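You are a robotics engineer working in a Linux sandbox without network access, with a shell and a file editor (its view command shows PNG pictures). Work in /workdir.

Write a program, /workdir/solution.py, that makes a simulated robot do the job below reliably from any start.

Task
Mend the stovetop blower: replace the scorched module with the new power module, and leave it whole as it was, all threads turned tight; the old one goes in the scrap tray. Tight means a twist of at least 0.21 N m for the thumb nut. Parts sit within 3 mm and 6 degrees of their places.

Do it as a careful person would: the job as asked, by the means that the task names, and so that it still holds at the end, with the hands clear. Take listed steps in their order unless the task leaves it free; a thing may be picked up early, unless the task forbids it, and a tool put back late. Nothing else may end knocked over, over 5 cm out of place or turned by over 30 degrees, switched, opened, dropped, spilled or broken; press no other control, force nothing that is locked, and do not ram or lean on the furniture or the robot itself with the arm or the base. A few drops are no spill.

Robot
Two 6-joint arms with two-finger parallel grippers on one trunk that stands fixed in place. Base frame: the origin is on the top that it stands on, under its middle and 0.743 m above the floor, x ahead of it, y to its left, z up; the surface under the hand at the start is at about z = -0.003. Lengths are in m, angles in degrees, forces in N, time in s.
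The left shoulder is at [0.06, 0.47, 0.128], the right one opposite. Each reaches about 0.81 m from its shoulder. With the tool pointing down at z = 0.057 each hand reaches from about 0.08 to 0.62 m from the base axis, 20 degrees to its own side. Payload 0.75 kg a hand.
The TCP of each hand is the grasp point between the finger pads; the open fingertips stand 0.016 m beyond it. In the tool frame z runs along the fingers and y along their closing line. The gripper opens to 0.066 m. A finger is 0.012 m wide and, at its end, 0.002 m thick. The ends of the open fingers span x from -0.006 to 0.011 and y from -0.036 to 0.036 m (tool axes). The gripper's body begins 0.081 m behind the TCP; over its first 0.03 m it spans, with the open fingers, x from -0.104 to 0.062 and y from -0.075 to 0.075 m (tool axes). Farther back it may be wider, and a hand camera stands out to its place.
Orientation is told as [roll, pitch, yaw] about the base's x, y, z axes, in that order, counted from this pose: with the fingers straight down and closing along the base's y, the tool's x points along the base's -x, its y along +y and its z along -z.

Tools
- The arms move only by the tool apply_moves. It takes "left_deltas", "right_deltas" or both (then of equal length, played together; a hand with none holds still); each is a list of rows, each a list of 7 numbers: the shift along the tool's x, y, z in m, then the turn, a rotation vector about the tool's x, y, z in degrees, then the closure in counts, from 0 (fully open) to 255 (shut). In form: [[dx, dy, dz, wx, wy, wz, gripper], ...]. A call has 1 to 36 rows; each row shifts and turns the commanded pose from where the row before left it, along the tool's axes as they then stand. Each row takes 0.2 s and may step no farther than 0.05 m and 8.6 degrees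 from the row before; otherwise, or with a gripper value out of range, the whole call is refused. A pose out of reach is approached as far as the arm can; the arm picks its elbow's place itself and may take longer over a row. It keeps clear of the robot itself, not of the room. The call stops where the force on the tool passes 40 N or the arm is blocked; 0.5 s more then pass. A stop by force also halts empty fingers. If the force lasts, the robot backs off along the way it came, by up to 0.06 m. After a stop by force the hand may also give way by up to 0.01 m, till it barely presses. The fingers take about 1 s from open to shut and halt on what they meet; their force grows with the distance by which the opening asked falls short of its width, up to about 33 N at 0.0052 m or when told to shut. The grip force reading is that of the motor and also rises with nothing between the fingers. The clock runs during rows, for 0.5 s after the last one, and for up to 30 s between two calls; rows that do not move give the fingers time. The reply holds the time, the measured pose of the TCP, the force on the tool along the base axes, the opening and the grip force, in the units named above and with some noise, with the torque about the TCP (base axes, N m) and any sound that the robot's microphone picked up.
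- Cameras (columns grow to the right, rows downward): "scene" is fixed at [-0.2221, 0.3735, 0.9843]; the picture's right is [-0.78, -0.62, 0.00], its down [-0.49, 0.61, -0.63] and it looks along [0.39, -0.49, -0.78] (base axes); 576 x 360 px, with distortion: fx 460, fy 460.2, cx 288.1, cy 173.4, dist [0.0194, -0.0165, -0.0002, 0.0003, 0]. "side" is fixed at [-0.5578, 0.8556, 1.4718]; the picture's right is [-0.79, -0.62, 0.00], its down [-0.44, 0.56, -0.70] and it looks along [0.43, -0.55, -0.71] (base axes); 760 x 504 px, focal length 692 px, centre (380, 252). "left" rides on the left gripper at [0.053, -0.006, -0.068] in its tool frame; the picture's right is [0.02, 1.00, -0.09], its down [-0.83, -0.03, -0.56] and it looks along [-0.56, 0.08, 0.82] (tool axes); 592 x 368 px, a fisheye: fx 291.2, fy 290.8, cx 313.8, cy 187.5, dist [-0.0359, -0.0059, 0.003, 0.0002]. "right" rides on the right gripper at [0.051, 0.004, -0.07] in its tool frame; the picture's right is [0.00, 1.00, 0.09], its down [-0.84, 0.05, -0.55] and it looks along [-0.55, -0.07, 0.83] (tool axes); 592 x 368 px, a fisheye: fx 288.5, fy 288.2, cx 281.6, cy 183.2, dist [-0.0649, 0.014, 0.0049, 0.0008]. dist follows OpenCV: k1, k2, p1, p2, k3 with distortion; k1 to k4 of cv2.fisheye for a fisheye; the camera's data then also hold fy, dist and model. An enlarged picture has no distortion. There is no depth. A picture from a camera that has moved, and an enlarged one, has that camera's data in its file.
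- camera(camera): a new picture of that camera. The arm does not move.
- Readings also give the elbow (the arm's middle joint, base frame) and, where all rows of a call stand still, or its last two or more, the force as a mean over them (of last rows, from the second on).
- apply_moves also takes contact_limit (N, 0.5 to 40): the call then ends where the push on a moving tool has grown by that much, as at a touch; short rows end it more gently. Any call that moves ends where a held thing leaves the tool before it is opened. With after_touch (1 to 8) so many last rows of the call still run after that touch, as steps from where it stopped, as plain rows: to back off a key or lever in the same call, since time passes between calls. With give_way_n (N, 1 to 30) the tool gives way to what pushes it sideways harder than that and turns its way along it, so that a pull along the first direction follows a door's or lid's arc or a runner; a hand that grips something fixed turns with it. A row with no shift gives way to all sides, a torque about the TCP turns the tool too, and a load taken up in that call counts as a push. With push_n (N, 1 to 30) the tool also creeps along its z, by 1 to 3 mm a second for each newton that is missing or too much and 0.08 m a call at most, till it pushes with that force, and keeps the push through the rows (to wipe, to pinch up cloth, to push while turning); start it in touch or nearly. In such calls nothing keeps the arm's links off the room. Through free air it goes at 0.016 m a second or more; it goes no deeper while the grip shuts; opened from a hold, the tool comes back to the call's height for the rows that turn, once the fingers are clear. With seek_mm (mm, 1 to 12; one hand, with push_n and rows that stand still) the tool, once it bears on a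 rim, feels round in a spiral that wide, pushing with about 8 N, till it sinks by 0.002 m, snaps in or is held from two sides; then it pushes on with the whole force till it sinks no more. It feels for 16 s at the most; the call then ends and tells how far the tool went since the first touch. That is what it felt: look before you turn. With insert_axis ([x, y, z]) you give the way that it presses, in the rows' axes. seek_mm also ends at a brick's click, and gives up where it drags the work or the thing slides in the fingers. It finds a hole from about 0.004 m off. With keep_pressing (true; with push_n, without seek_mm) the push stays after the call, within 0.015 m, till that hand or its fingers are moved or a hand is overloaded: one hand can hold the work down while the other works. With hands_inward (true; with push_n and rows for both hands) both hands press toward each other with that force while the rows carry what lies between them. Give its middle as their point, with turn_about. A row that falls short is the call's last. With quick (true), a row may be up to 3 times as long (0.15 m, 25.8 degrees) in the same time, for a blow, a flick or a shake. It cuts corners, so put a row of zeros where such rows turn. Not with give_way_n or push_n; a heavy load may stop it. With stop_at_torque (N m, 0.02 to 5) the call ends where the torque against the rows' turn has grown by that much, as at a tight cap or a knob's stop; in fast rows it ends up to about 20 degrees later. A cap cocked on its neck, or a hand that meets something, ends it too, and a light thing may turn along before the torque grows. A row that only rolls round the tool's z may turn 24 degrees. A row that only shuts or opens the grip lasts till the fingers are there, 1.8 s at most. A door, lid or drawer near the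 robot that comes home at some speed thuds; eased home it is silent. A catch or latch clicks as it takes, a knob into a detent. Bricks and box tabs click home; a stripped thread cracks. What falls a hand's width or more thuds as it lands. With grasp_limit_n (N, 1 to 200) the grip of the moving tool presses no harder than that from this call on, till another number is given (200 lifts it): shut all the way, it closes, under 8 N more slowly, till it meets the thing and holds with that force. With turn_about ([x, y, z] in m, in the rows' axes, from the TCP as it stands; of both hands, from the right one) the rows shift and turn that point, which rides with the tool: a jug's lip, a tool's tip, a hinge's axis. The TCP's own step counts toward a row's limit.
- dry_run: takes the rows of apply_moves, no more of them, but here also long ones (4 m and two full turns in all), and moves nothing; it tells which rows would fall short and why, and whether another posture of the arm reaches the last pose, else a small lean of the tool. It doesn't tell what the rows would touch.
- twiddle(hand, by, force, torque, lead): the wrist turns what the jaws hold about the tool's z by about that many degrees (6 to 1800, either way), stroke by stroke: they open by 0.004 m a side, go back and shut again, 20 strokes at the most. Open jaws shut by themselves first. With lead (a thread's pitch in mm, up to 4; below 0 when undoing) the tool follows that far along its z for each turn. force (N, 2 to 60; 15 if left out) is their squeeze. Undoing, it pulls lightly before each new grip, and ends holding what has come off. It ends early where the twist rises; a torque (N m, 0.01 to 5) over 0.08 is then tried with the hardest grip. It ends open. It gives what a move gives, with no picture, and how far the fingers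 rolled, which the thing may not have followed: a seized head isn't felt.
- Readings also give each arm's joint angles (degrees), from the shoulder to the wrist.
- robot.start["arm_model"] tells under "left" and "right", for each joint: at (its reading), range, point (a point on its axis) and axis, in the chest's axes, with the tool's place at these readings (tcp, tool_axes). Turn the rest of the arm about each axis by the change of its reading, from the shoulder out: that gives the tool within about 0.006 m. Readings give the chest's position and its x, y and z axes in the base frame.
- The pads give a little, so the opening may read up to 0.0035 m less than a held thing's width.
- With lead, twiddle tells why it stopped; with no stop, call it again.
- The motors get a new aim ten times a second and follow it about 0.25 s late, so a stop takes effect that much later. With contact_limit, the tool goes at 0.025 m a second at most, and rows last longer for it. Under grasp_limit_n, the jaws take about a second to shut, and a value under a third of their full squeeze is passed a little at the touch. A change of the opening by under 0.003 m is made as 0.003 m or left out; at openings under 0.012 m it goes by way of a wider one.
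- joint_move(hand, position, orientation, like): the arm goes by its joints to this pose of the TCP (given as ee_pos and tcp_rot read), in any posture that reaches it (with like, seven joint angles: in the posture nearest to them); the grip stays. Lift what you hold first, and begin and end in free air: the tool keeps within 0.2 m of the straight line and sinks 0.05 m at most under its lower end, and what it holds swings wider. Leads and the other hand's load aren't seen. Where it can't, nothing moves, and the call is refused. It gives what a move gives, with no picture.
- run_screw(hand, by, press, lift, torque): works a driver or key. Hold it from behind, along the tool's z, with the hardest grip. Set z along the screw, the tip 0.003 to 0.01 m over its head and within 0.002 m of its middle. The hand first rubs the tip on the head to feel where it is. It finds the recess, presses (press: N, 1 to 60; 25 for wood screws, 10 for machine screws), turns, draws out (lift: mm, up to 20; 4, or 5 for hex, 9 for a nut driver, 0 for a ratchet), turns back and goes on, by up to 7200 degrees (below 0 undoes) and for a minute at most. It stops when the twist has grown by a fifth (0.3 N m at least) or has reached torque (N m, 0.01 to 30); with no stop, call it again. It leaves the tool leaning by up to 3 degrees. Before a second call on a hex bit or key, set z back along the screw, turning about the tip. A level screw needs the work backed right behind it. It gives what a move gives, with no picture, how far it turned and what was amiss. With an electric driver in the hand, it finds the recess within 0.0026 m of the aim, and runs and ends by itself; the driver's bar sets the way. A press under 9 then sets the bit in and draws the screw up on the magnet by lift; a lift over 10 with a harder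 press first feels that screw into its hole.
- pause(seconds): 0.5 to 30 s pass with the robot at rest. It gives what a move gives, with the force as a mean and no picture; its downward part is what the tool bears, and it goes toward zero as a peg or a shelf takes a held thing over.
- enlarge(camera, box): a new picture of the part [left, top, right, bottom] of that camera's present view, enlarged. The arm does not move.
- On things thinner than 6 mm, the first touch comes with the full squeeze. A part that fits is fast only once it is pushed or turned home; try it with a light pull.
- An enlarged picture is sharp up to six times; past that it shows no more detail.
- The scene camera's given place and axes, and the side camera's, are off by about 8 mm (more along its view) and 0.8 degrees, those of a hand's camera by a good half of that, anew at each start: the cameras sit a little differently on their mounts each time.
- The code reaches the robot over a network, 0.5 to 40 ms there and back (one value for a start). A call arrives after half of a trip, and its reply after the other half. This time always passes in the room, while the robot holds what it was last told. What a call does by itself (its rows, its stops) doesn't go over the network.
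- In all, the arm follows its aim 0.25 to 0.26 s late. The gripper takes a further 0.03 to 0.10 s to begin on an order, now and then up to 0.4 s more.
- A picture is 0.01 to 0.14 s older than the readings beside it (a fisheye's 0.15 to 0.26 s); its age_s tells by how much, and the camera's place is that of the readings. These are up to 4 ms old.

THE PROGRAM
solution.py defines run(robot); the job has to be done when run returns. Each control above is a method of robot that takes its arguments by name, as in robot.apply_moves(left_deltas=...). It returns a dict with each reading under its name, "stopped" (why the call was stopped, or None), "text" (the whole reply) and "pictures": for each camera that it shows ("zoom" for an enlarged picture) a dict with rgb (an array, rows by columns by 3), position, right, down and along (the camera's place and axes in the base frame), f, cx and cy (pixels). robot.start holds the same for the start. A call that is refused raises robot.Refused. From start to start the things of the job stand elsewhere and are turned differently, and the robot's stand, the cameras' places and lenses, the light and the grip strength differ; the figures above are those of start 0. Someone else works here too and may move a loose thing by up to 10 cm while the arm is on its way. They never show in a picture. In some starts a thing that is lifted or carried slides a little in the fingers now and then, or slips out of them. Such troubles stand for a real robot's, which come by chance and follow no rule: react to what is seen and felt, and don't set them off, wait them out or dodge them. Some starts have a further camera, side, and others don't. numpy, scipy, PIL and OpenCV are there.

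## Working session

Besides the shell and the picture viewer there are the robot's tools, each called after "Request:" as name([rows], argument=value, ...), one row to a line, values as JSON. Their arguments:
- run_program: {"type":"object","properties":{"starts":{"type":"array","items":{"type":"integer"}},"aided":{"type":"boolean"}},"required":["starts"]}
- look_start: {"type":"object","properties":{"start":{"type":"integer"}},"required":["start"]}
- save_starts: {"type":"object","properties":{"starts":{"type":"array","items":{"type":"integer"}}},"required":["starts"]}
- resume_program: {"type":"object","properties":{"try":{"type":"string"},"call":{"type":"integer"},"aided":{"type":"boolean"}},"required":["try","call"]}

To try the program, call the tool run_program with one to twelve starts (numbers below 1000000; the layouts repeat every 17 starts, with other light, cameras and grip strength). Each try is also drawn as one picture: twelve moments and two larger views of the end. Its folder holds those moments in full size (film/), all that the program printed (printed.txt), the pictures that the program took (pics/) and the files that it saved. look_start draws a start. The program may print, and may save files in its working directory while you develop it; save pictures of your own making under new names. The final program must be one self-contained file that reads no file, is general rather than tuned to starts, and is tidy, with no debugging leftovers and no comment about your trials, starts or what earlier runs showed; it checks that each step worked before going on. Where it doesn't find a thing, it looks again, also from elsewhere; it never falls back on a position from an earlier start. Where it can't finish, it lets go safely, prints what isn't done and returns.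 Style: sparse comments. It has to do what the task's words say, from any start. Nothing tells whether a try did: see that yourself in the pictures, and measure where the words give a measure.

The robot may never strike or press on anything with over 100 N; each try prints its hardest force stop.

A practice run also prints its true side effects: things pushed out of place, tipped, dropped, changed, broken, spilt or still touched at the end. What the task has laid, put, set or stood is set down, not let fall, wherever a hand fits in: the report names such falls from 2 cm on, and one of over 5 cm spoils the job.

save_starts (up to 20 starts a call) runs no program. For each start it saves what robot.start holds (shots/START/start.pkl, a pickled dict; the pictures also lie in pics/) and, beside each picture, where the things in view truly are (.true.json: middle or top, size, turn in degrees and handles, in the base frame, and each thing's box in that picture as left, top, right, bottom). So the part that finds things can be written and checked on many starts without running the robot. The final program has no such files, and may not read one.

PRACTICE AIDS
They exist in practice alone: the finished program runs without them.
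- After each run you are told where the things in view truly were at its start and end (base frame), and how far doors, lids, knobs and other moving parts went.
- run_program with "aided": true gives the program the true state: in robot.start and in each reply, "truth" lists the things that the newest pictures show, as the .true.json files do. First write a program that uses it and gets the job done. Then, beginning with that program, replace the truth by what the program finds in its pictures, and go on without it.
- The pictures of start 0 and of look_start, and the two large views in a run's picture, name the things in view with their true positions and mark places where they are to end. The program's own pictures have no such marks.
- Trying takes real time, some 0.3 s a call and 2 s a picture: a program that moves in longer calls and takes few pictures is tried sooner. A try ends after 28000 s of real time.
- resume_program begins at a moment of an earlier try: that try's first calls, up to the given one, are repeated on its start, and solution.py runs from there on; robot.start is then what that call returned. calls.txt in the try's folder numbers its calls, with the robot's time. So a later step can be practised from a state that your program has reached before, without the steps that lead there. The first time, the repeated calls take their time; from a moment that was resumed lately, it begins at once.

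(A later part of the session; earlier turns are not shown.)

```bash
cd /workdir && cp solution.py dev/sol_032.py && sed -n 1389,1578p solution.py > dev/parts/9_nuts.py && sed -n 1580,1742p solution.py > dev/parts/z_job.py && mv dev/parts/9_job.py dev/parts_026/9_job_old.py && cat dev/parts/9_nuts.py dev/parts/z_job.py; echo ------; cat dev/debug.py; du -sh runs/* | sort -h | tail -8; du -sh shots
```

```text
# ---------------------------------------------------------------- the thumb nuts

# twists as the wrist reads them (N m), with its own friction of about 0.08 on top of the nut's
FIRM, TIGHT = 0.36, 0.42
WRIST_STIFFNESS, PRESS = 0.225, 9


class Spanner:
    """Open fingers astride a nut, which turn it in strokes that stay clear of the motor and the blades."""

    def __init__(self, bench, nut):
        self.arm, self.nut, self.bench = bench.arm_for(nut.here()), nut, bench
        self.wide = opening(bench, nut)
        nut.local = raised(nut.seat, nut.local[2, 3] - nut.seat[2, 3])
        grip, view = approach(self.arm, nut, self.choose)
        self.pad = nut.local @ grip @ PAD
        self.rise = self.measure(view)
        self.arm.move(bench.foot.here() @ self.pad @ inverse(PAD) @ shift(z=-0.025))
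        self.centre()

    def choose(self):
        """The grip in the middle of the longest free stroke."""
        arm, obstacles = self.arm, self.arm.obstacles([self.nut])
        tips = raised(self.bench.foot.here() @ self.nut.seat, 5.3 * MM)
        tools = [tips @ turn(z=yaw) @ DOWN @ inverse(PAD) for yaw in range(0, 360, 5)]
        room = np.array([arm.room(T, self.wide, obstacles) for T in tools])
        for self.half in range(40, 10, -5):
            swept = np.array([np.roll(room, k) for k in range(-self.half // 5, self.half // 5 + 1)]).T
            merit, T = best_of([(rooms.min() + 0.02 * rooms.mean(), T) for rooms, T in zip(swept, tools)
                                if arm.reaches(T @ back(self.nut)) and self.wrist_play(T) > 4])
            if merit > 7.5 * MM:
                note("stroke room", self.half * 2, heading((inverse(self.bench.foot.here()) @ T)[:2, 0]), arm.joints(T))
                return inverse(self.nut.here()) @ T
        return None

    def wrist_play(self, T):
        return JOINT_HIGH[5] - self.half - abs(self.arm.joints(T)[5])

    def centre(self, height=0):
        self.axis, self.angle = raised(self.bench.foot.here() @ self.pad, height), 0
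        self.half += min(0, self.wrist_play(self.axis @ inverse(PAD)))
        if self.half < 14:
            raise Trouble("the blower has turned")
        self.arm.align(PAD, self.axis, 0, 0.7 * MM, 0.004)
        self.arm.relax()

    def measure(self, view=None):
        """How far the nut stands above its seat."""
        view = view or look(self.arm, self.nut)
        if not view:
            raise Trouble("the blower has moved")
        self.rise = misfit(self.bench, view, self.nut)[2]
        self.nut.local = raised(self.nut.seat, self.rise)
        return self.rise

    def astray(self):
        """How far the blower has turned since the hand was centred."""
        return abs(offset(self.axis, self.bench.foot.here() @ self.pad)[5])

    def keep_centred(self):
        miss = offset(self.bench.foot.here() @ self.pad, self.arm.here() @ PAD)
        note("off centre", miss[:3] * 1e3, self.arm.gap * 1e3)
        if length(miss[:2]) > 2 * MM or abs(miss[2]) > 1.8 * MM or self.astray() > 4:
            self.centre()

    def station(self, angle):
        q = self.arm.dipped(PAD, self.axis @ turn(z=angle))
        return np.r_[self.arm.q[:3], q[3:]]

    def swing(self, angle, step=20):
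        """Rows that turn the hand about the nut, clockwise from above, to this angle."""
        angles = np.linspace(self.angle, angle, int(np.ceil(abs(angle - self.angle) / step)) + 1)
        stations, self.angle = [self.station(a) for a in angles], angle
        return self.arm.rows(stations[1:], stations[0]) + self.arm.rest(1)

    def spin(self, angle):
        """Turns a free-running nut by about that angle with a light grip; gives how far it rose."""
        arm, before = self.arm, self.rise
        for left in range(max(1, int(abs(angle) / 2 / self.half)), 0, -5):
            self.keep_centred()
            rows, end = [], np.sign(angle) * self.half
            for _ in range(min(left, 5)):
                rows += self.swing(-end) + arm.jaw_rows(0) + self.swing(end) + arm.jaw_rows(self.wide)
            arm.squeeze = GRIP["nut"].squeeze
            arm.play(rows)
            self.measure()
            if self.astray() > 6:
                break
        return self.rise - before

    def clamp(self, sense):
        """Takes the full grip for a stroke, and bears down so that the blower stays put."""
        self.keep_centred()
        self.arm.squeeze = 200
        self.arm.play(self.swing(-sense * self.half) + self.arm.jaw_rows(0, 3))
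        self.arm.dip(PRESS * self.arm.span(self.axis) ** 2 / SHOULDER_STIFFNESS, free=False)

    def release(self):
        self.arm.relax()
        self.arm.jaws(self.wide)
        self.measure()

    def loosen(self):
        self.clamp(-1)
        self.arm.play(self.swing(-self.half, 6))
        self.release()

    def wring(self):
        """One firm stroke in steps that shorten as the twist grows; tells whether the nut is tight."""
        arm, nut, twists = self.arm, self.nut, [0]
        self.clamp(1)
        while self.angle < self.half and max(twists) < TIGHT and sum(twists[-3:]) < 3 * FIRM:
            arm.play(self.swing(min(self.half, self.angle + np.interp(nut.twist, (0.15, 0.3), (15, 5))), 6))
            twists.append((WRIST_STIFFNESS * (arm.aim - arm.q)[5] + arm.twist) / 2)
            nut.twist = max(twists[-1], 0.9 * nut.twist)
            note("step", self.angle, (arm.aim - arm.q)[5], arm.twist * 10, arm.gap * 1e3, (arm.here() @ PAD - self.axis)[:3, 3] * 1e3)
        self.release()
        return max(twists) >= TIGHT or sum(twists[-3:]) >= 3 * FIRM

    def comes_off(self):
        """Tries the nut with a light pull, and keeps hold of it if it rises while the blower stays."""
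        arm, nut, foot = self.arm, self.nut, self.bench.foot
        self.centre(self.rise - 2.5 * MM)
        arm.jaws(0, GRIP["nut"].squeeze)
        nut.place(nut.here(), arm)
        seen = look(arm, foot) and look(arm, nut, 0.008)
        start, stud, hand = nut.here(), foot.here() @ nut.seat, arm.here()
        for _ in range(3):
            if (nut.here() - start)[2, 3] < 3.5 * MM:
                arm.dip(-5 * MM, free=False)
        seen = seen and look(arm, foot) and look(arm, nut, 0.008)
        pulled, dragged = (nut.here() - start)[2, 3], length((foot.here() @ nut.seat - stud)[:3, 3])
        note("pull", bool(seen), pulled * 1e3, dragged * 1e3)
        if seen and pulled > max(2 * dragged, 2 * MM):
            return True
        nut.carrier, nut.local = foot, raised(nut.seat, self.rise)
        arm.dip((arm.here() - hand)[2, 3], free=False)
        arm.jaws(self.wide)
        self.measure()
        return False


def undo(bench, nut):
    """Unscrews a nut till it rises no more, and lifts it off."""
    spanner, rising = Spanner(bench, nut), False
    for _ in range(40):
        if rising:
            rising = spanner.spin(-450) > 0.4 * PITCH
        elif spanner.rise > 3.5 * MM and spanner.comes_off():
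            return take_up(spanner.arm, nut)
        else:
            spanner.loosen()
            rising = spanner.astray() < 10
    raise Trouble(f"the {nut.name} doesn't come loose")


def run_down(bench, nut):
    """Spins a nut down to about a turn above its seat; tells whether it got there."""
    spanner, stalls = Spanner(bench, nut), 0
    for _ in range(30):
        if spanner.rise < 1.5 * MM or spanner.rise < 3 * MM and (stalls > 1 or spanner.astray() > 6) or stalls > 5:
            break
        stalls = stalls + 1 if spanner.spin(min(450, (spanner.rise - 1.1 * MM) / PITCH * 360)) > -0.15 * MM else 0
        if stalls > 1 and spanner.rise > 3 * MM and spanner.wring():
            break
    let_go(spanner.arm, nut)
    return spanner.rise < 3 * MM


def snug(bench, nut):
    """Gives a nut half a turn at most; 2 if it was tight at once, 1 if it came tight, else 0."""
    spanner, verdict = Spanner(bench, nut), 0
    for stroke in range(round(105 / spanner.half)):
        if spanner.wring():
            verdict = 1 + (stroke == 0 and spanner.angle < max(spanner.half / 2, 24 - spanner.half))
            break
    let_go(spanner.arm, nut)
    note("snug", nut.name, verdict)
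    return verdict


def tighten(bench, nuts):
    """Tightens the nuts by turns, so that the stack stays level, till each is found tight on a fresh try."""
    verdicts = []
    for nut in nuts * 10:
        verdicts.append(snug(bench, nut))
        if verdicts[-2:] == [2, 2]:
            return
    raise Trouble("the nuts don't come tight")

# ---------------------------------------------------------------- mishaps

def retrieve(bench, thing):
    """Finds a lost thing, which may have fallen back onto the part that it was over."""
    foot, last = bench.foot, thing.here()
    places = [raised(foot.here() @ thing.seat, THREAD * (thing.kind == "nut")), *perches(bench, thing)[:1]]
    places = [T for T in places if length((T - last)[:2, 3]) < 0.06]
    for T in places + [last] * (on_blower(bench, last) and last[2, 3] < stud_top(bench)):
        thing.place(T)
        if confirm(bench, thing, T):
            break
    else:
        thing.place(shift(*last[:2, 3]) @ lying(bench, thing))
        search(bench, thing)
    thing.lost = False
    if on_blower(bench, thing.here()):
        thing.place(thing.here(), foot)
        seated(bench.lookout(thing.here()), thing)


def free_hands(bench):
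    """Gets the hands into free air after a mishap, and notes what they have lost."""
    for arm in bench.arms:
        for thing in bench.carried_by(arm):
            if not holds(arm, thing):
                thing.place(thing.here())
                thing.lost, arm.load = True, 0
        held = bench.carried_by(arm)
        if arm.closure == 255 and not held:
            arm.jaws(min(arm.gap + 0.007, OPEN))
        if bench.foot and arm.here()[2, 3] < 0.2:
            arm.move(raised(arm.here(), max(0.01, lift(bench, (held or [arm])[0].here()))), 0.006, free=False)


def unload(bench, arm):
    for thing in bench.carried_by(arm):
        set_down(arm, thing, parking([arm], thing))


def stand_back(bench, arm):
    """Takes a hand home, after letting down on the spot whatever it still holds."""
    for thing in bench.carried_by(arm):
        floor = raised(arm.here(), bench.table - thing.body().low[2])
        with contextlib.suppress(Trouble):
            arm.play(arm.rows(arm.line(arm.here(), floor, 0.005)[1:]), contact_limit=8)
        thing.place(thing.here())
        let_go(arm, thing)
    arm.go_home()


# ---------------------------------------------------------------- the job

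def take_off(bench, thing):
    if thing.carrier is None and not on_blower(bench, thing.here()):
        return
    if thing.kind == "nut" and thing.carrier is bench.foot:
        undo(bench, thing)
    arm = thing.carrier if thing.carrier in bench.arms else bench.arm_for(thing.here())
    pile = perches(bench, thing)
    set_down(arm, thing, pile if can_carry(arm, thing, pile) else parking([arm], thing))


def scrap(bench, thing):
    tray = bench.tray
    for _ in range(3):
        if thing.carrier not in bench.arms:
            keep_track(bench, tray)
            if (abs(apply(inverse(tray.here()), thing.body().centre)) < [0.043, 0.029, 0.026]).all():
                return
        places = [raised(tray.here(), 4 * MM) @ turn(z=yaw) for yaw in range(0, 360, 90)]
        set_down(porter(bench, thing, places), thing, places)
    raise Trouble(f"the {thing.name} isn't in the tray")


def put_on(bench, thing):
    if thing.carrier is not bench.foot:
        mount(porter(bench, thing, seats(bench, thing)), thing)
    if thing.kind == "nut" and not run_down(bench, thing):
        undo(bench, thing)
        raise Trouble(f"the {thing.name} doesn't take to its thread")


class Job:
    def __init__(self, robot):
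        self.bench = Bench(robot)
        self.mishaps = (Trouble, robot.Refused, ValueError, cv2.error)
        self.steps = [("find the blower, the power module and the scrap tray", self.survey, None)]

    def survey(self, bench, _):
        """Finds all things, calibrates the arms on the blower, and lays out the steps."""
        for arm in bench.arms:
            arm.go_home()
            arm.jump(arm.joints(arm.home))
        bench.things, bench.fixtures = [], [POLE, *BASES]
        views = scan(bench)
        T = find_blower(bench, views)
        bench.foot = bench.add("blower", "foot")
        bench.foot.place(T)
        bench.add("bracket", "bracket", carrier=bench.foot)
        bench.fixtures.append(spot_leaflet(views, bench.table, bench.bodies()))
        note("leaflet", bench.fixtures[-1].corners[:, :2].mean(0) * 1e3)
        bench.main = bench.arm_for(shift(y=-0.02) @ T)
        T, bench.scale = tune(bench.main, False)
        note("tuned", T[:3, 3] * 1e3, heading(T[:2, 0]), bench.scale * 100)
        bench.things, bench.table = [], T[2, 3]
        bench.foot = foot = bench.add("blower", "foot")
        foot.place(T)
        old, *stack = [bench.add(name, kind, carrier=foot, colour=colour) for name, kind, colour in (
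            ("scorched module", "module", "warm"), ("copper plate", "copper", "warm"),
            ("heat sink", "sink", None), ("motor bracket", "bracket", None))]
        new = bench.add("power module", "module", colour="white")
        bench.tray = bench.add("scrap tray", "tray", colour="red")
        with contextlib.suppress(Trouble):
            tune(bench.main.partner, True)
        for thing in (new, bench.tray):
            search(bench, thing, views)
        allot(bench.main, stack[:0:-1])
        nuts = [bench.add(name, "nut", carrier=foot, colour="brass", x=x)
                for name, x in (("first nut", -STUD_X), ("second nut", STUD_X))]
        self.steps += [(f"take the {part.name} off", take_off, part) for part in nuts + stack[::-1]]
        self.steps += [(f"scrap the {old.name}", scrap, old)]
        self.steps += [(f"put the {part.name} on", put_on, part) for part in [new] + stack + nuts[::-1]]
        self.steps += [("tighten the nuts", tighten, nuts)]
        self.steps += [(f"clear the {arm.side} hand", stand_back, arm) for arm in bench.arms]

    def perform(self, action, subject):
        """Tries a step till it works, looking for things from another side each time."""
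        for outlook in (0, 15, -60, 60, -120, 120, -15):
            self.bench.outlook = outlook
            try:
                if outlook:
                    free_hands(self.bench)
                for thing in self.bench.things:
                    if thing.lost:
                        retrieve(self.bench, thing)
                action(self.bench, subject)
                return True
            except self.mishaps as mishap:
                print(f"Mishap: {mishap}")
                note("AGAIN", mishap)
        return False

    def give_up(self):
        for action, arm in itertools.product((unload, stand_back), self.bench.arms):
            with contextlib.suppress(*self.mishaps):
                free_hands(self.bench)
            self.bench.things = [thing for thing in self.bench.things if not thing.lost]
            self.perform(action, arm)

    def work(self):
        while self.steps and self.perform(*self.steps[0][1:]):
            del self.steps[0]
        if self.steps:
            self.give_up()
            print("Not done: " + "; ".join(label for label, _, _ in self.steps) + ".")
        else:
            print("The blower is mended, and the scorched module is in the scrap tray.")


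def run(robot):
    Job(robot).work()

# ---- practice harness
------

# ---- practice harness
import pickle,os,time,traceback,copy,json
np.set_printoptions(suppress=True,linewidth=200,precision=1)
class Rec:
    def __init__(s,r,n): s.r=r;s.n=n;s.start=r.start;s.Refused=r.Refused;s.clock=0
    def __getattr__(s,k):
        def f(**kw):
            s.n+=1;x=getattr(s.r,k)(**kw);s.clock=x.get('clock',s.clock);s.last=x
            ex=[l for l in x['text'].split('\n') if k in('apply_moves','joint_move') and not l.startswith(('clock','left_','right_','chest','left joints','right joints','stops so far'))]
            if ex or x['stopped']: note('!!',x['stopped'],ex)
            return x
        return f
LOG=open('log.txt','w');REC=None;JOB=None;os.makedirs('dbg',exist_ok=True)
def dump(name,extra=None):
    JOB.mishaps=None
    for a in JOB.bench.arms: a.robot=None
    try:
        with open(name,'wb') as f: P(f).dump((JOB,extra))
    finally:
        JOB.mishaps=(Trouble,REC.Refused,ValueError,IndexError,cv2.error)
        for a in JOB.bench.arms: a.robot=REC
class P(pickle.Pickler):
    def persistent_id(s,o):
        if (isinstance(o,type) or type(o).__name__=='function') and globals().get(o.__name__) is o: return o.__name__
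        if isinstance(o,Shape) and hasattr(o,'key'): return o.key
class U(pickle.Unpickler):
    def persistent_load(s,k): return globals()[k] if isinstance(k,str) else model(*k)
_model=model
def model(*a):
    m=_model(*a);m.key=a;return m
def _vs(v):
    d=dict(v.__dict__);d.pop('image');d['lens']={k:x for k,x in dict(v.lens).items()};return d
def _vl(v,d):
    v.__dict__.update(d)
View.__getstate__=_vs
def _as(a):
    d=dict(a.__dict__);d['lens']=dict(a.lens,rgb=np.zeros((368,592,0)));return d
Arm.__getstate__=_as
def note(*a,show=None):
    f=lambda x:'%.2f'%x if isinstance(x,(float,np.floating)) else '['+' '.join('%.1f'%v for v in x.ravel())+']' if isinstance(x,np.ndarray) else str(x)
    print(REC.n,*map(f,a),file=LOG,flush=True)
    if show:
        v,shape,covers,T=show;im=(255*(v.image/255).clip(0,1)**0.75).astype('u1')
        if T is not None:
          for u in pixels(v.lens,apply(inverse(v.camera())@T,v.edges(shape,T,covers)[:,:3])): cv2.circle(im,tuple((u*16).round().astype(int).tolist()),12,(0,255,0),-1,cv2.LINE_AA,4)
        cv2.putText(im,' '.join([str(REC.n),*map(f,a[:3])]),(5,22),0,.7,(255,255,0),2);k=f'dbg/{REC.n:04d}_{a[0]}'
        cv2.imwrite(k+'.jpg',im[...,::-1]);dump(k+'.pkl',(v,a[1],T))
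_cal=calibrate
def calibrate(arm,views,*a):
    dump(f'dbg/{REC.n:04d}_calib.pkl',(views,a));return _cal(arm,views,*a)
_scan=scan
def scan(*a):
    V=_scan(*a);dump(f'dbg/{REC.n:04d}_scan.pkl',V);return V
_perform=Job.perform
def perform(s,action,subject):
    dump(f'dbg/{REC.n:04d}_step.pkl');note('=====',action.__name__,getattr(subject,'name',''),int(REC.clock),int(time.time()-T0));return _perform(s,action,subject)
Job.perform=perform
_note=note
def note(*a,**k):
    _note(*a,**k)
    if a[0]=='AGAIN' and not isinstance(a[1],Trouble): _note(traceback.format_exc())
T0=time.time()
def run(robot):
    global REC,JOB
    R=os.environ.get('RES') or (open('/workdir/dev/resume.txt').read().strip() if robot.start['clock']>0.5 else '')
    REC=Rec(robot,int(R.split('/')[-1].split('_')[0]) if R else 0)
    if R:
        JOB=U(open(R,'rb')).load()[0]
        for a in JOB.bench.arms: a.robot=REC
    else: JOB=Job(REC)
    try: JOB.work();print(REC.n,'calls',int(time.time()-T0),'s')
    except Exception as e:
        note(traceback.format_exc());print('CRASHED at',REC.n,repr(e))
128M	runs/025_start66
175M	runs/025_start62
213M	runs/025_start54
215M	runs/028_start12
268M	runs/028_start9
351M	runs/028_start16
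354M	runs/028_start4
410M	runs/028_start8
77M	shots
```

```bash
cd /workdir && cat dev/parts/7_look.py dev/parts/5_bench.py
```

```text
# ---------------------------------------------------------------- keeping track of things

SYMMETRY = {"nut": 20, "module": 90, "copper": 180, "sink": 180, "tray": 180, "bracket": 360, "foot": 360}
SURE = {"nut": 0.5, "module": 0.52, "copper": 0.54, "sink": 0.54, "tray": 0.35, "bracket": 0.42, "foot": 0.4}

# other ways in which a part may lie (degrees about its x), each with the point to grip (mm),
# the hand's turns, and the angle at which to let it go so that it settles further on
Tumble = namedtuple("Tumble", "angle pivot spins release")
TUMBLES = {"nut": [Tumble(90, (0, 0, 9), (90, 270), 30), Tumble(180, (0, 0, 7.5), (90, 270), 102)],
           "bracket": [Tumble(-90, (0, -46, 24.5), (90, 270), -43), Tumble(85, (0, 0, 24.5), (90, 270), 5)],
           "sink": [Tumble(90, (0, 12, 19), (0, 180), 50), Tumble(180, (0, 0, 10), (0, 180), 125)],
           "copper": [Tumble(90, (0, 14, 4), (0, 180), 55)],
           "module": [Tumble(90, (0, 0, 6), (90, 270), 45)]}


def assembly(bench, thing):
    """The shape of a thing with all that is mounted on it, and the shapes that may hide it."""
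    parts = bench.carried_by(thing)
    return Shape.union([thing.shape] + [part.shape.at(part.local) for part in parts]), bench.bodies([thing, *parts])


def locate(bench, view, thing, T, radius):
    """Fits a thing to the view within radius of T; gives the score and the pose."""
    def merit(fit):
        return fit[0] - 0.004 * length(offset(T, fit[1])[3:5])

    shape, covers = assembly(bench, thing)
    spread, steps = np.array([0.004, 0.004, 0.004, 3, 3, 3]), [[0] * 5 + [yaw] for yaw in (0, -5, 5, -10, 10)]
    if thing.carrier:
        _, across, along = view.tool()[:3, :3].T
        shares = np.arange(-0.7 * radius, 0.71 * radius, 0.0021)
        steps = [np.r_[slide * along, 1.4 * tilt / MM * across] for slide in shares for tilt in shares]
    elif view.arm.blinkered():
        spread = np.array([0.003, 0.003, 0.00005, 0.01, 0.01, 3])
    elif thing.kind != "bracket" and not on_blower(bench, T):
        spread = np.array([0.005, 0.005, view.arm.doubt, 0.2, 0.2, 6])
    near = refine(view, shape, T, spread, covers)
    if near[0] > SURE[thing.kind] + 0.16:
        return near
    found = view.match(shape, [nudge(T, step) for step in steps], radius, covers, keep=6, axes=T[:3, :3])
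    fits = [refine(view, shape, G, 2 * spread, covers, (20, 14, 9, 6, 4, 3)[first:])
            for _, G in [near, *found] for first in (0, 2)]
    far = refine(view, shape, max(fits, key=merit)[1], spread, covers)
    return far if merit(far) > merit(near) + 0.01 else near


def look(arm, thing, radius=0.02):
    """Measures a thing, or the blower that it is mounted on; gives the view, or None if it isn't there."""
    bench = arm.bench
    whole = bench.foot if thing.carrier is bench.foot else thing
    view = arm.zoom(thing.body().centre, whole.shape.radius + radius)
    T = whole.here()
    if whole is bench.foot and not arm.blinkered():
        T = shift(*T[:2, 3], bench.table) @ turn(z=heading(T[:2, 0]))
    score, T = locate(bench, view, whole, T, radius)
    note("look", whole.name, score, offset(whole.here(), T) * [1e3, 1e3, 1e3, 1, 1, 1], show=(view, *assembly(bench, whole), T))
    if score < SURE[whole.kind]:
        return None
    whole.place(T, whole.carrier)
    return view


def misfit(bench, view, thing):
    """Measures how a mounted part sits; gives its offset from the seat in the blower's axes."""
    covers, foot, T = bench.bodies([thing]), bench.foot.here(), thing.here()
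    if thing.kind == "nut":
        foot = raised(foot, bench.table - foot[2, 3])
        for _ in range(2):
            score, T = refine(view, thing.shape, T, [0.004, 0.004, 0.006, 0.3, 0.3, 0.01], covers, (20, 14, 9, 6, 4, 3, 3))
    else:
        guesses = [raised(T, height) for height in (-2 * MM, 0, 2 * MM)]
        if thing.kind == "module":
            guesses = [G for _, G in view.match(thing.shape, guesses, 0.015, covers, thing.colour, keep=2)]
        score, T = best_of([refine(view, thing.shape, G, [0.002] * 3 + [2] * 3, covers) for G in guesses])
    note("misfit", thing.name, score, offset(thing.seat, inverse(foot) @ T) * [1e3, 1e3, 1e3, 1, 1, 1], show=(view, thing.shape, covers, T))
    if score < SURE[thing.kind] * 0.8:
        thing.lost = True
        raise Trouble(f"the {thing.name} isn't seen in its seat")
    return offset(thing.seat, inverse(foot) @ T)


def lying(bench, thing, angle=0):
    """The pose in which a thing rests on the table; as a rule the bracket leans back on a blade."""
    T = turn(x=angle or (-43 if thing.kind == "bracket" else 0))
    return raised(T, bench.table - apply(T, thing.shape.corners)[:, 2].min())


def tumble_of(thing, T):
    return next((tumble for tumble in TUMBLES.get(thing.kind, ()) if (T @ turn(x=-tumble.angle))[2, 2] > 0.92), None)


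def candidates(bench, views, thing, angles):
    """Poses at which the thing may lie under these views, the likeliest first."""
    shape, found = assembly(bench, thing)[0], []
    covers = [other.body() for other in bench.things if thing not in (other, other.carrier) and other.local is not None
              and (other is not bench.tray or shape.radius > 0.04)]
    tiles, radius = ((-0.12, 0, 0.12), 0.065) if shape.high[2] > 0.05 else ((0,), 0.2)
    for view, angle, x, y in itertools.product(views, angles, tiles, tiles):
        rest, yaws = lying(bench, thing, angle), range(0, 360 if angle % 180 else SYMMETRY[thing.kind], 10)
        eye, sight = view.camera()[:3, 3], view.tool()[:3, :3] @ SIGHT
        centre = (eye + sight * (bench.table - eye[2]) / sight[2])[:2] + [x, y]
        found += view.match(shape, [shift(*centre) @ turn(z=yaw) @ rest for yaw in yaws], radius, covers, thing.colour, 30)
    twins = [other.here() for other in bench.things if other.kind == thing.kind and other is not thing]
    poses = []
    for _, T in sorted(found, key=lambda result: -result[0]):
        nearby = [sum(length((T - other)[:3, 3]) < 0.02 for other in others) for others in (twins, poses)]
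        if -0.07 < T[0, 3] < 0.58 and abs(T[1, 3]) < 0.6 and nearby[0] == 0 and nearby[1] < 2:
            poses.append(T)
    return poses


def lookalikes(bench, thing, T):
    """Poses that can be taken for T from above: the nut upside down, or the bracket turned by a blade."""
    if thing.kind == "nut":
        return [T @ shift(z=thing.shape.high[2]) @ turn(y=180)]
    axle = shift(z=SHAFT[2, 3] * bench.scale * MM)
    return [T @ axle @ turn(y=a) @ inverse(axle) for a in (90, 180, 270) if thing.kind == "bracket" and tumble_of(thing, T)]


def confirm(bench, thing, T):
    """Takes a close look at a place where the thing may be."""
    arm, body = bench.lookout(T), assembly(bench, thing)[0].at(T)
    if not arm.overlook(body.centre, np.clip(body.high[2] + 0.13, 0.2, 0.33), bench.outlook):
        return False
    view = arm.zoom(body.centre, body.radius + 0.04)
    score, T = locate(bench, view, thing, T, 0.04)
    score, T = best_of([(score, T)] + [locate(bench, view, thing, G, 0.01) for G in lookalikes(bench, thing, T)])
    note("confirm", thing.name, score, T[:3, 3] * 1e3, show=(view, *assembly(bench, thing), T))
    found = score >= SURE[thing.kind]
    if thing.kind in ("module", "copper") and T[2, 3] > bench.table + 0.025:
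        found = found and view.tinted(thing.shape.at(T), thing.colour)
    if found:
        thing.place(T)
    return found


def scan(bench):
    """Pictures of the whole table from both hands."""
    views = []
    for arm in bench.arms:
        for x, y, yaw, lean in ((0.13, 0.29, 0, 10), (0.08, 0.14, 0, 10), (0.22, 0.14, 0, 10), (0.3, 0.14, 180, 20),
                                (0.3, 0.33, 180, 20)):
            with contextlib.suppress(NoWay):
                arm.travel(arm.via(shift(x, y * arm.sign, 0.36) @ turn(z=yaw) @ turn(y=lean) @ DOWN))
                views.append(arm.glance())
        arm.go_home()
    return views


def find_blower(bench, views):
    """Looks down on each likely nut till the whole blower shows."""
    nuts = sorted((nut for view in views for nut in spot_nuts(view)), key=lambda nut: -nut[0])
    for spin, (_, top) in zip((0, 60, -60, 120, -120, 0, 60, -60), nuts):
        arm = bench.arm_for(pose(top))
        score, T = spot_blower(arm.glance()) if arm.overlook(top, 0.36, spin) else (0, None)
        note("blower", score, top * 1e3)
        arm.go_home()
        if score > 0.22:
            return T
    raise Trouble("the blower can't be found")


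def search(bench, thing, views=None):
    """Finds a thing in these views or round its last place, or else anywhere on the table."""
    def found(views, tries):
        return any(confirm(bench, thing, T) for angles in ([0], [tumble.angle for tumble in TUMBLES.get(thing.kind, ())])
                   for T in candidates(bench, views, thing, angles)[:tries])

    if not views:
        arm, spot = bench.lookout(thing.here()), thing.here()[:3, 3]
        views = [arm.glance() for spin in (0, 110, -110) if arm.overlook(spot, 0.36, bench.outlook + spin)]
    if not found(views, 3) and not found(scan(bench), 6):
        raise Trouble(f"the {thing.name} can't be found")


def keep_track(bench, thing):
    if not confirm(bench, thing, thing.here()):
        search(bench, thing)


def tune(arm, known):
    """Calibrates an arm on views of the whole blower from all round."""
    bench, views = arm.bench, []
    T = bench.foot.here()
    crown = apply(T, [0, 0, 0.14])
    for spin, outward, sideways in ((0, 0, 0), (50, 25, 15), (100, 5, -15), (150, 20, 0), (60, 30, -20), (0, 35, 0),
                                    (-60, 10, -20), (-100, 25, 20), (-150, 10, 0), (-30, 5, 20)):
        if arm.overlook(crown, 0.285 + outward * MM, spin, outward, sideways):
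            views.append(arm.zoom(crown, 0.1))
    arm.go_home()
    return calibrate(arm, views, T, bench.scale, known)
# ---------------------------------------------------------------- the bench and the ways across it

AMPLE, REACH = 0.015, 0.53
JOINT_PACE = np.array([4, 3, 4, 6, 6, 12])
JOINT_LEVER = np.array([0.5, 0.5, 0.45, 0.25, 0.25, 0.12]) * DEG


class Thing:
    """A part, with its pose kept in the frame of the foot or the hand that carries it."""

    def __init__(self, name, kind, scale, colour=None, x=0):
        self.name, self.kind, self.colour = name, kind, colour
        self.shape = model(kind, scale)
        self.seat = seat(kind, scale, x) if kind in SEAT else None
        self.carrier = self.local = self.berth = None
        self.twist, self.lost = 0, False

    def here(self):
        return self.carrier.here() @ self.local if self.carrier else self.local

    def place(self, T, carrier=None):
        self.carrier, self.local = carrier, inverse(carrier.here()) @ T if carrier else T

    def body(self):
        return self.shape.at(self.here())


class Bench:
    """All that is known of the work place."""

    def __init__(self, robot):
        self.arms = [Worker(robot, side, self) for side in ("left", "right")]
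        self.arms[0].partner, self.arms[1].partner = self.arms[::-1]
        self.things, self.fixtures = [], []
        self.main = self.foot = self.tray = None
        self.table, self.scale, self.outlook = -0.005, 1.0, 0

    def arm_for(self, T):
        """The main arm if T is within its reach, else the nearer one."""
        return min(self.arms, key=lambda arm: 0 if arm is self.main and arm.span(T) < REACH else arm.span(T))

    def lookout(self, T):
        arm = self.arm_for(T)
        return arm.partner if arm.blinkered() else arm

    def add(self, *details, carrier=None, **more):
        thing = Thing(*details, self.scale, **more)
        if carrier:
            thing.carrier, thing.local = carrier, thing.seat
        self.things.append(thing)
        return thing

    def named(self, name):
        return next(thing for thing in self.things if thing.name == name)

    def carried_by(self, carrier):
        return [thing for thing in self.things if thing.carrier is carrier]

    def bodies(self, skip=()):
        return self.fixtures + [thing.body() for thing in self.things if thing not in skip and thing.local is not None]


class Worker(Arm):
    """An arm that keeps clear of what stands on the bench."""

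    def __init__(self, robot, side, bench):
        super().__init__(robot, side)
        self.bench, self.partner, self.away = bench, None, False
        self.home = shift(0.25, 0.4 * self.sign, 0.36) @ DOWN

    def blinkered(self):
        """Whether a big part in the hand takes up much of the camera's view."""
        return any(thing.shape.radius > 0.04 for thing in self.bench.carried_by(self))

    def limbs(self, q):
        return [PALM.at(self.tool(q)), SLEEVE.at(self.footing(self.errors) @ self.elbow(q + self.errors[5:11]))]

    def obstacles(self, skip=()):
        waiting = self.partner.limbs(self.partner.joints(self.partner.home))
        return self.bench.bodies([*skip, *self.bench.carried_by(self)]) + waiting

    def room(self, T, gap, obstacles, limit=AMPLE, slack=0):
        """The hand's clearance at a working pose and above it; the fingers may come closer than the rest."""
        if not within_limits([self.joints(T)], slack):
            return -1
        limit = fingers(gap).at(raised(T, 4 * MM)).clearance(obstacles, limit - 4 * MM) + 4 * MM
        for limb in self.limbs(self.joints(T)):
            limit = limb.clearance(obstacles, min(limit, limb.low[2] - self.bench.table))
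        hand = Shape.union([fingers(gap), PALM])
        for height in np.arange(0.03, 0.2, 0.03) if T[2, 3] < 0.06 else ():
            limit = hand.at(raised(T, height)).clearance(obstacles, limit) if limit > 0 else limit
        return limit

    def via(self, T, height=0, inward=0):
        """T lifted to that height, set more upright, and drawn toward home till the arm reaches it."""
        def drawn(step):
            return nudge(T, np.r_[step, 0, 0, heading(radial + step) - heading(radial)])

        rise, radial = max(0, height - T[2, 3]), T[:3, 3] - self.shoulder
        T = nudge(T, np.r_[0, 0, rise, np.cross(T[:3, 2], [0, 0, -1]) / DEG * min(1, rise / 0.25)])
        home = unit((self.home[:3, 3] - T[:3, 3]) * [1, 1, 0])
        return next(filter(self.reaches, (drawn(home * (inward + 0.01 * k)) for k in range(20))), T)

    def route(self, goal):
        """A clear way to goal in three legs of joint angles: up, across and down."""
        def clearance(q):
            shapes = [moving.at(self.tool(q)), *self.limbs(q)]
            return min(shape.clearance(obstacles, min(0.05, shape.low[2] - self.bench.table)) for shape in shapes)

        def clear(a, b, margin):
            span, gone = length((b - a) * JOINT_LEVER), 0
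            while gone < span:
                q = a + (b - a) * gone / span
                free = clearance(q)
                if free < min(margin, *(np.minimum(slack, 0.6 * slack) + 0.08 * length((q - ends) * JOINT_LEVER))):
                    return False
                gone += max(0.7 * free, 0.006)
            return True

        moving = Shape.union([fingers(self.gap)] + [thing.shape.at(thing.local) for thing in self.bench.carried_by(self)])
        obstacles = self.obstacles()
        choices = np.array([(12, 12, 12), (2, 12, 2), (2, 2, 2), (-3, 12, -3), (-3, 2, -3)]) * MM + 2 * self.doubt
        start, ends = self.tool(self.q.clip(JOINT_LOW - 1, JOINT_HIGH + 1)), np.array([self.q, self.joints(goal)])
        slack = np.array([clearance(q) - MM for q in ends])
        if not self.reaches(goal) or slack[1] < 0:
            raise NoWay("the hand doesn't fit where it has to go")
        for margins, inward, height in itertools.product(choices, (0, 0.06, 0.15), (0, 0.14, 0.2, 0.25, 0.3, 0.34, 0.39)):
            up, over = self.via(start, height, inward), self.via(goal, height, inward)
            legs = [self.line(start, up, 0.06), [self.joints(up), self.joints(over)], self.line(over, goal, 0.06)]
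            smooth = all(abs(np.diff(legs[k], axis=0)).max() < 40 and within_limits(legs[k], 3.8) for k in (0, 2))
            if smooth and all(clear(a, b, margins[k]) for k in (1, 0, 2) for a, b in zip(legs[k], legs[k][1:])):
                return legs
        raise NoWay("there is no clear way for the arm")

    def spread(self, gap):
        """Sets the jaws, after rising clear if there is no room for that."""
        if gap > self.gap and fingers(gap).at(self.here()).clearance(self.obstacles(), AMPLE) < 8 * MM:
            self.travel(self.via(self.here(), 0.3))
        self.jaws(gap)

    def go_home(self):
        if self.away:
            self.travel(self.home)
            self.away = False

    def travel(self, goal):
        self.partner.go_home()
        self.away, path = True, [self.q]
        for leg in self.route(goal):
            rows = (abs(np.diff(leg, axis=0)) / JOINT_PACE).max() * (len(leg) - 1)
            if rows > 0.03:
                shares = (1 - np.cos(np.linspace(0, np.pi, int(rows) + 4)[1:])) / 2
                path += list(np.transpose([np.interp(shares, np.linspace(0, 1, len(leg)), j) for j in np.transpose(leg)]))
        self.follow(path)

    def overlook(self, target, height, spin=0, outward=0, sideways=0):
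        """Takes the camera to where it sees target; tells whether there is such a place."""
        obstacles, margin = self.obstacles(), 0.015 + 3 * self.doubt
        for higher in (0, 0.03, 0.06, 0.1, 0.15, 0.2):
            T = self.viewpoint(target, height + higher, spin, outward, sideways)
            if T is not None and self.room(T, OPEN, obstacles, 2 * margin) > margin:
                with contextlib.suppress(NoWay):
                    self.travel(T)
                    return True
        return False
```

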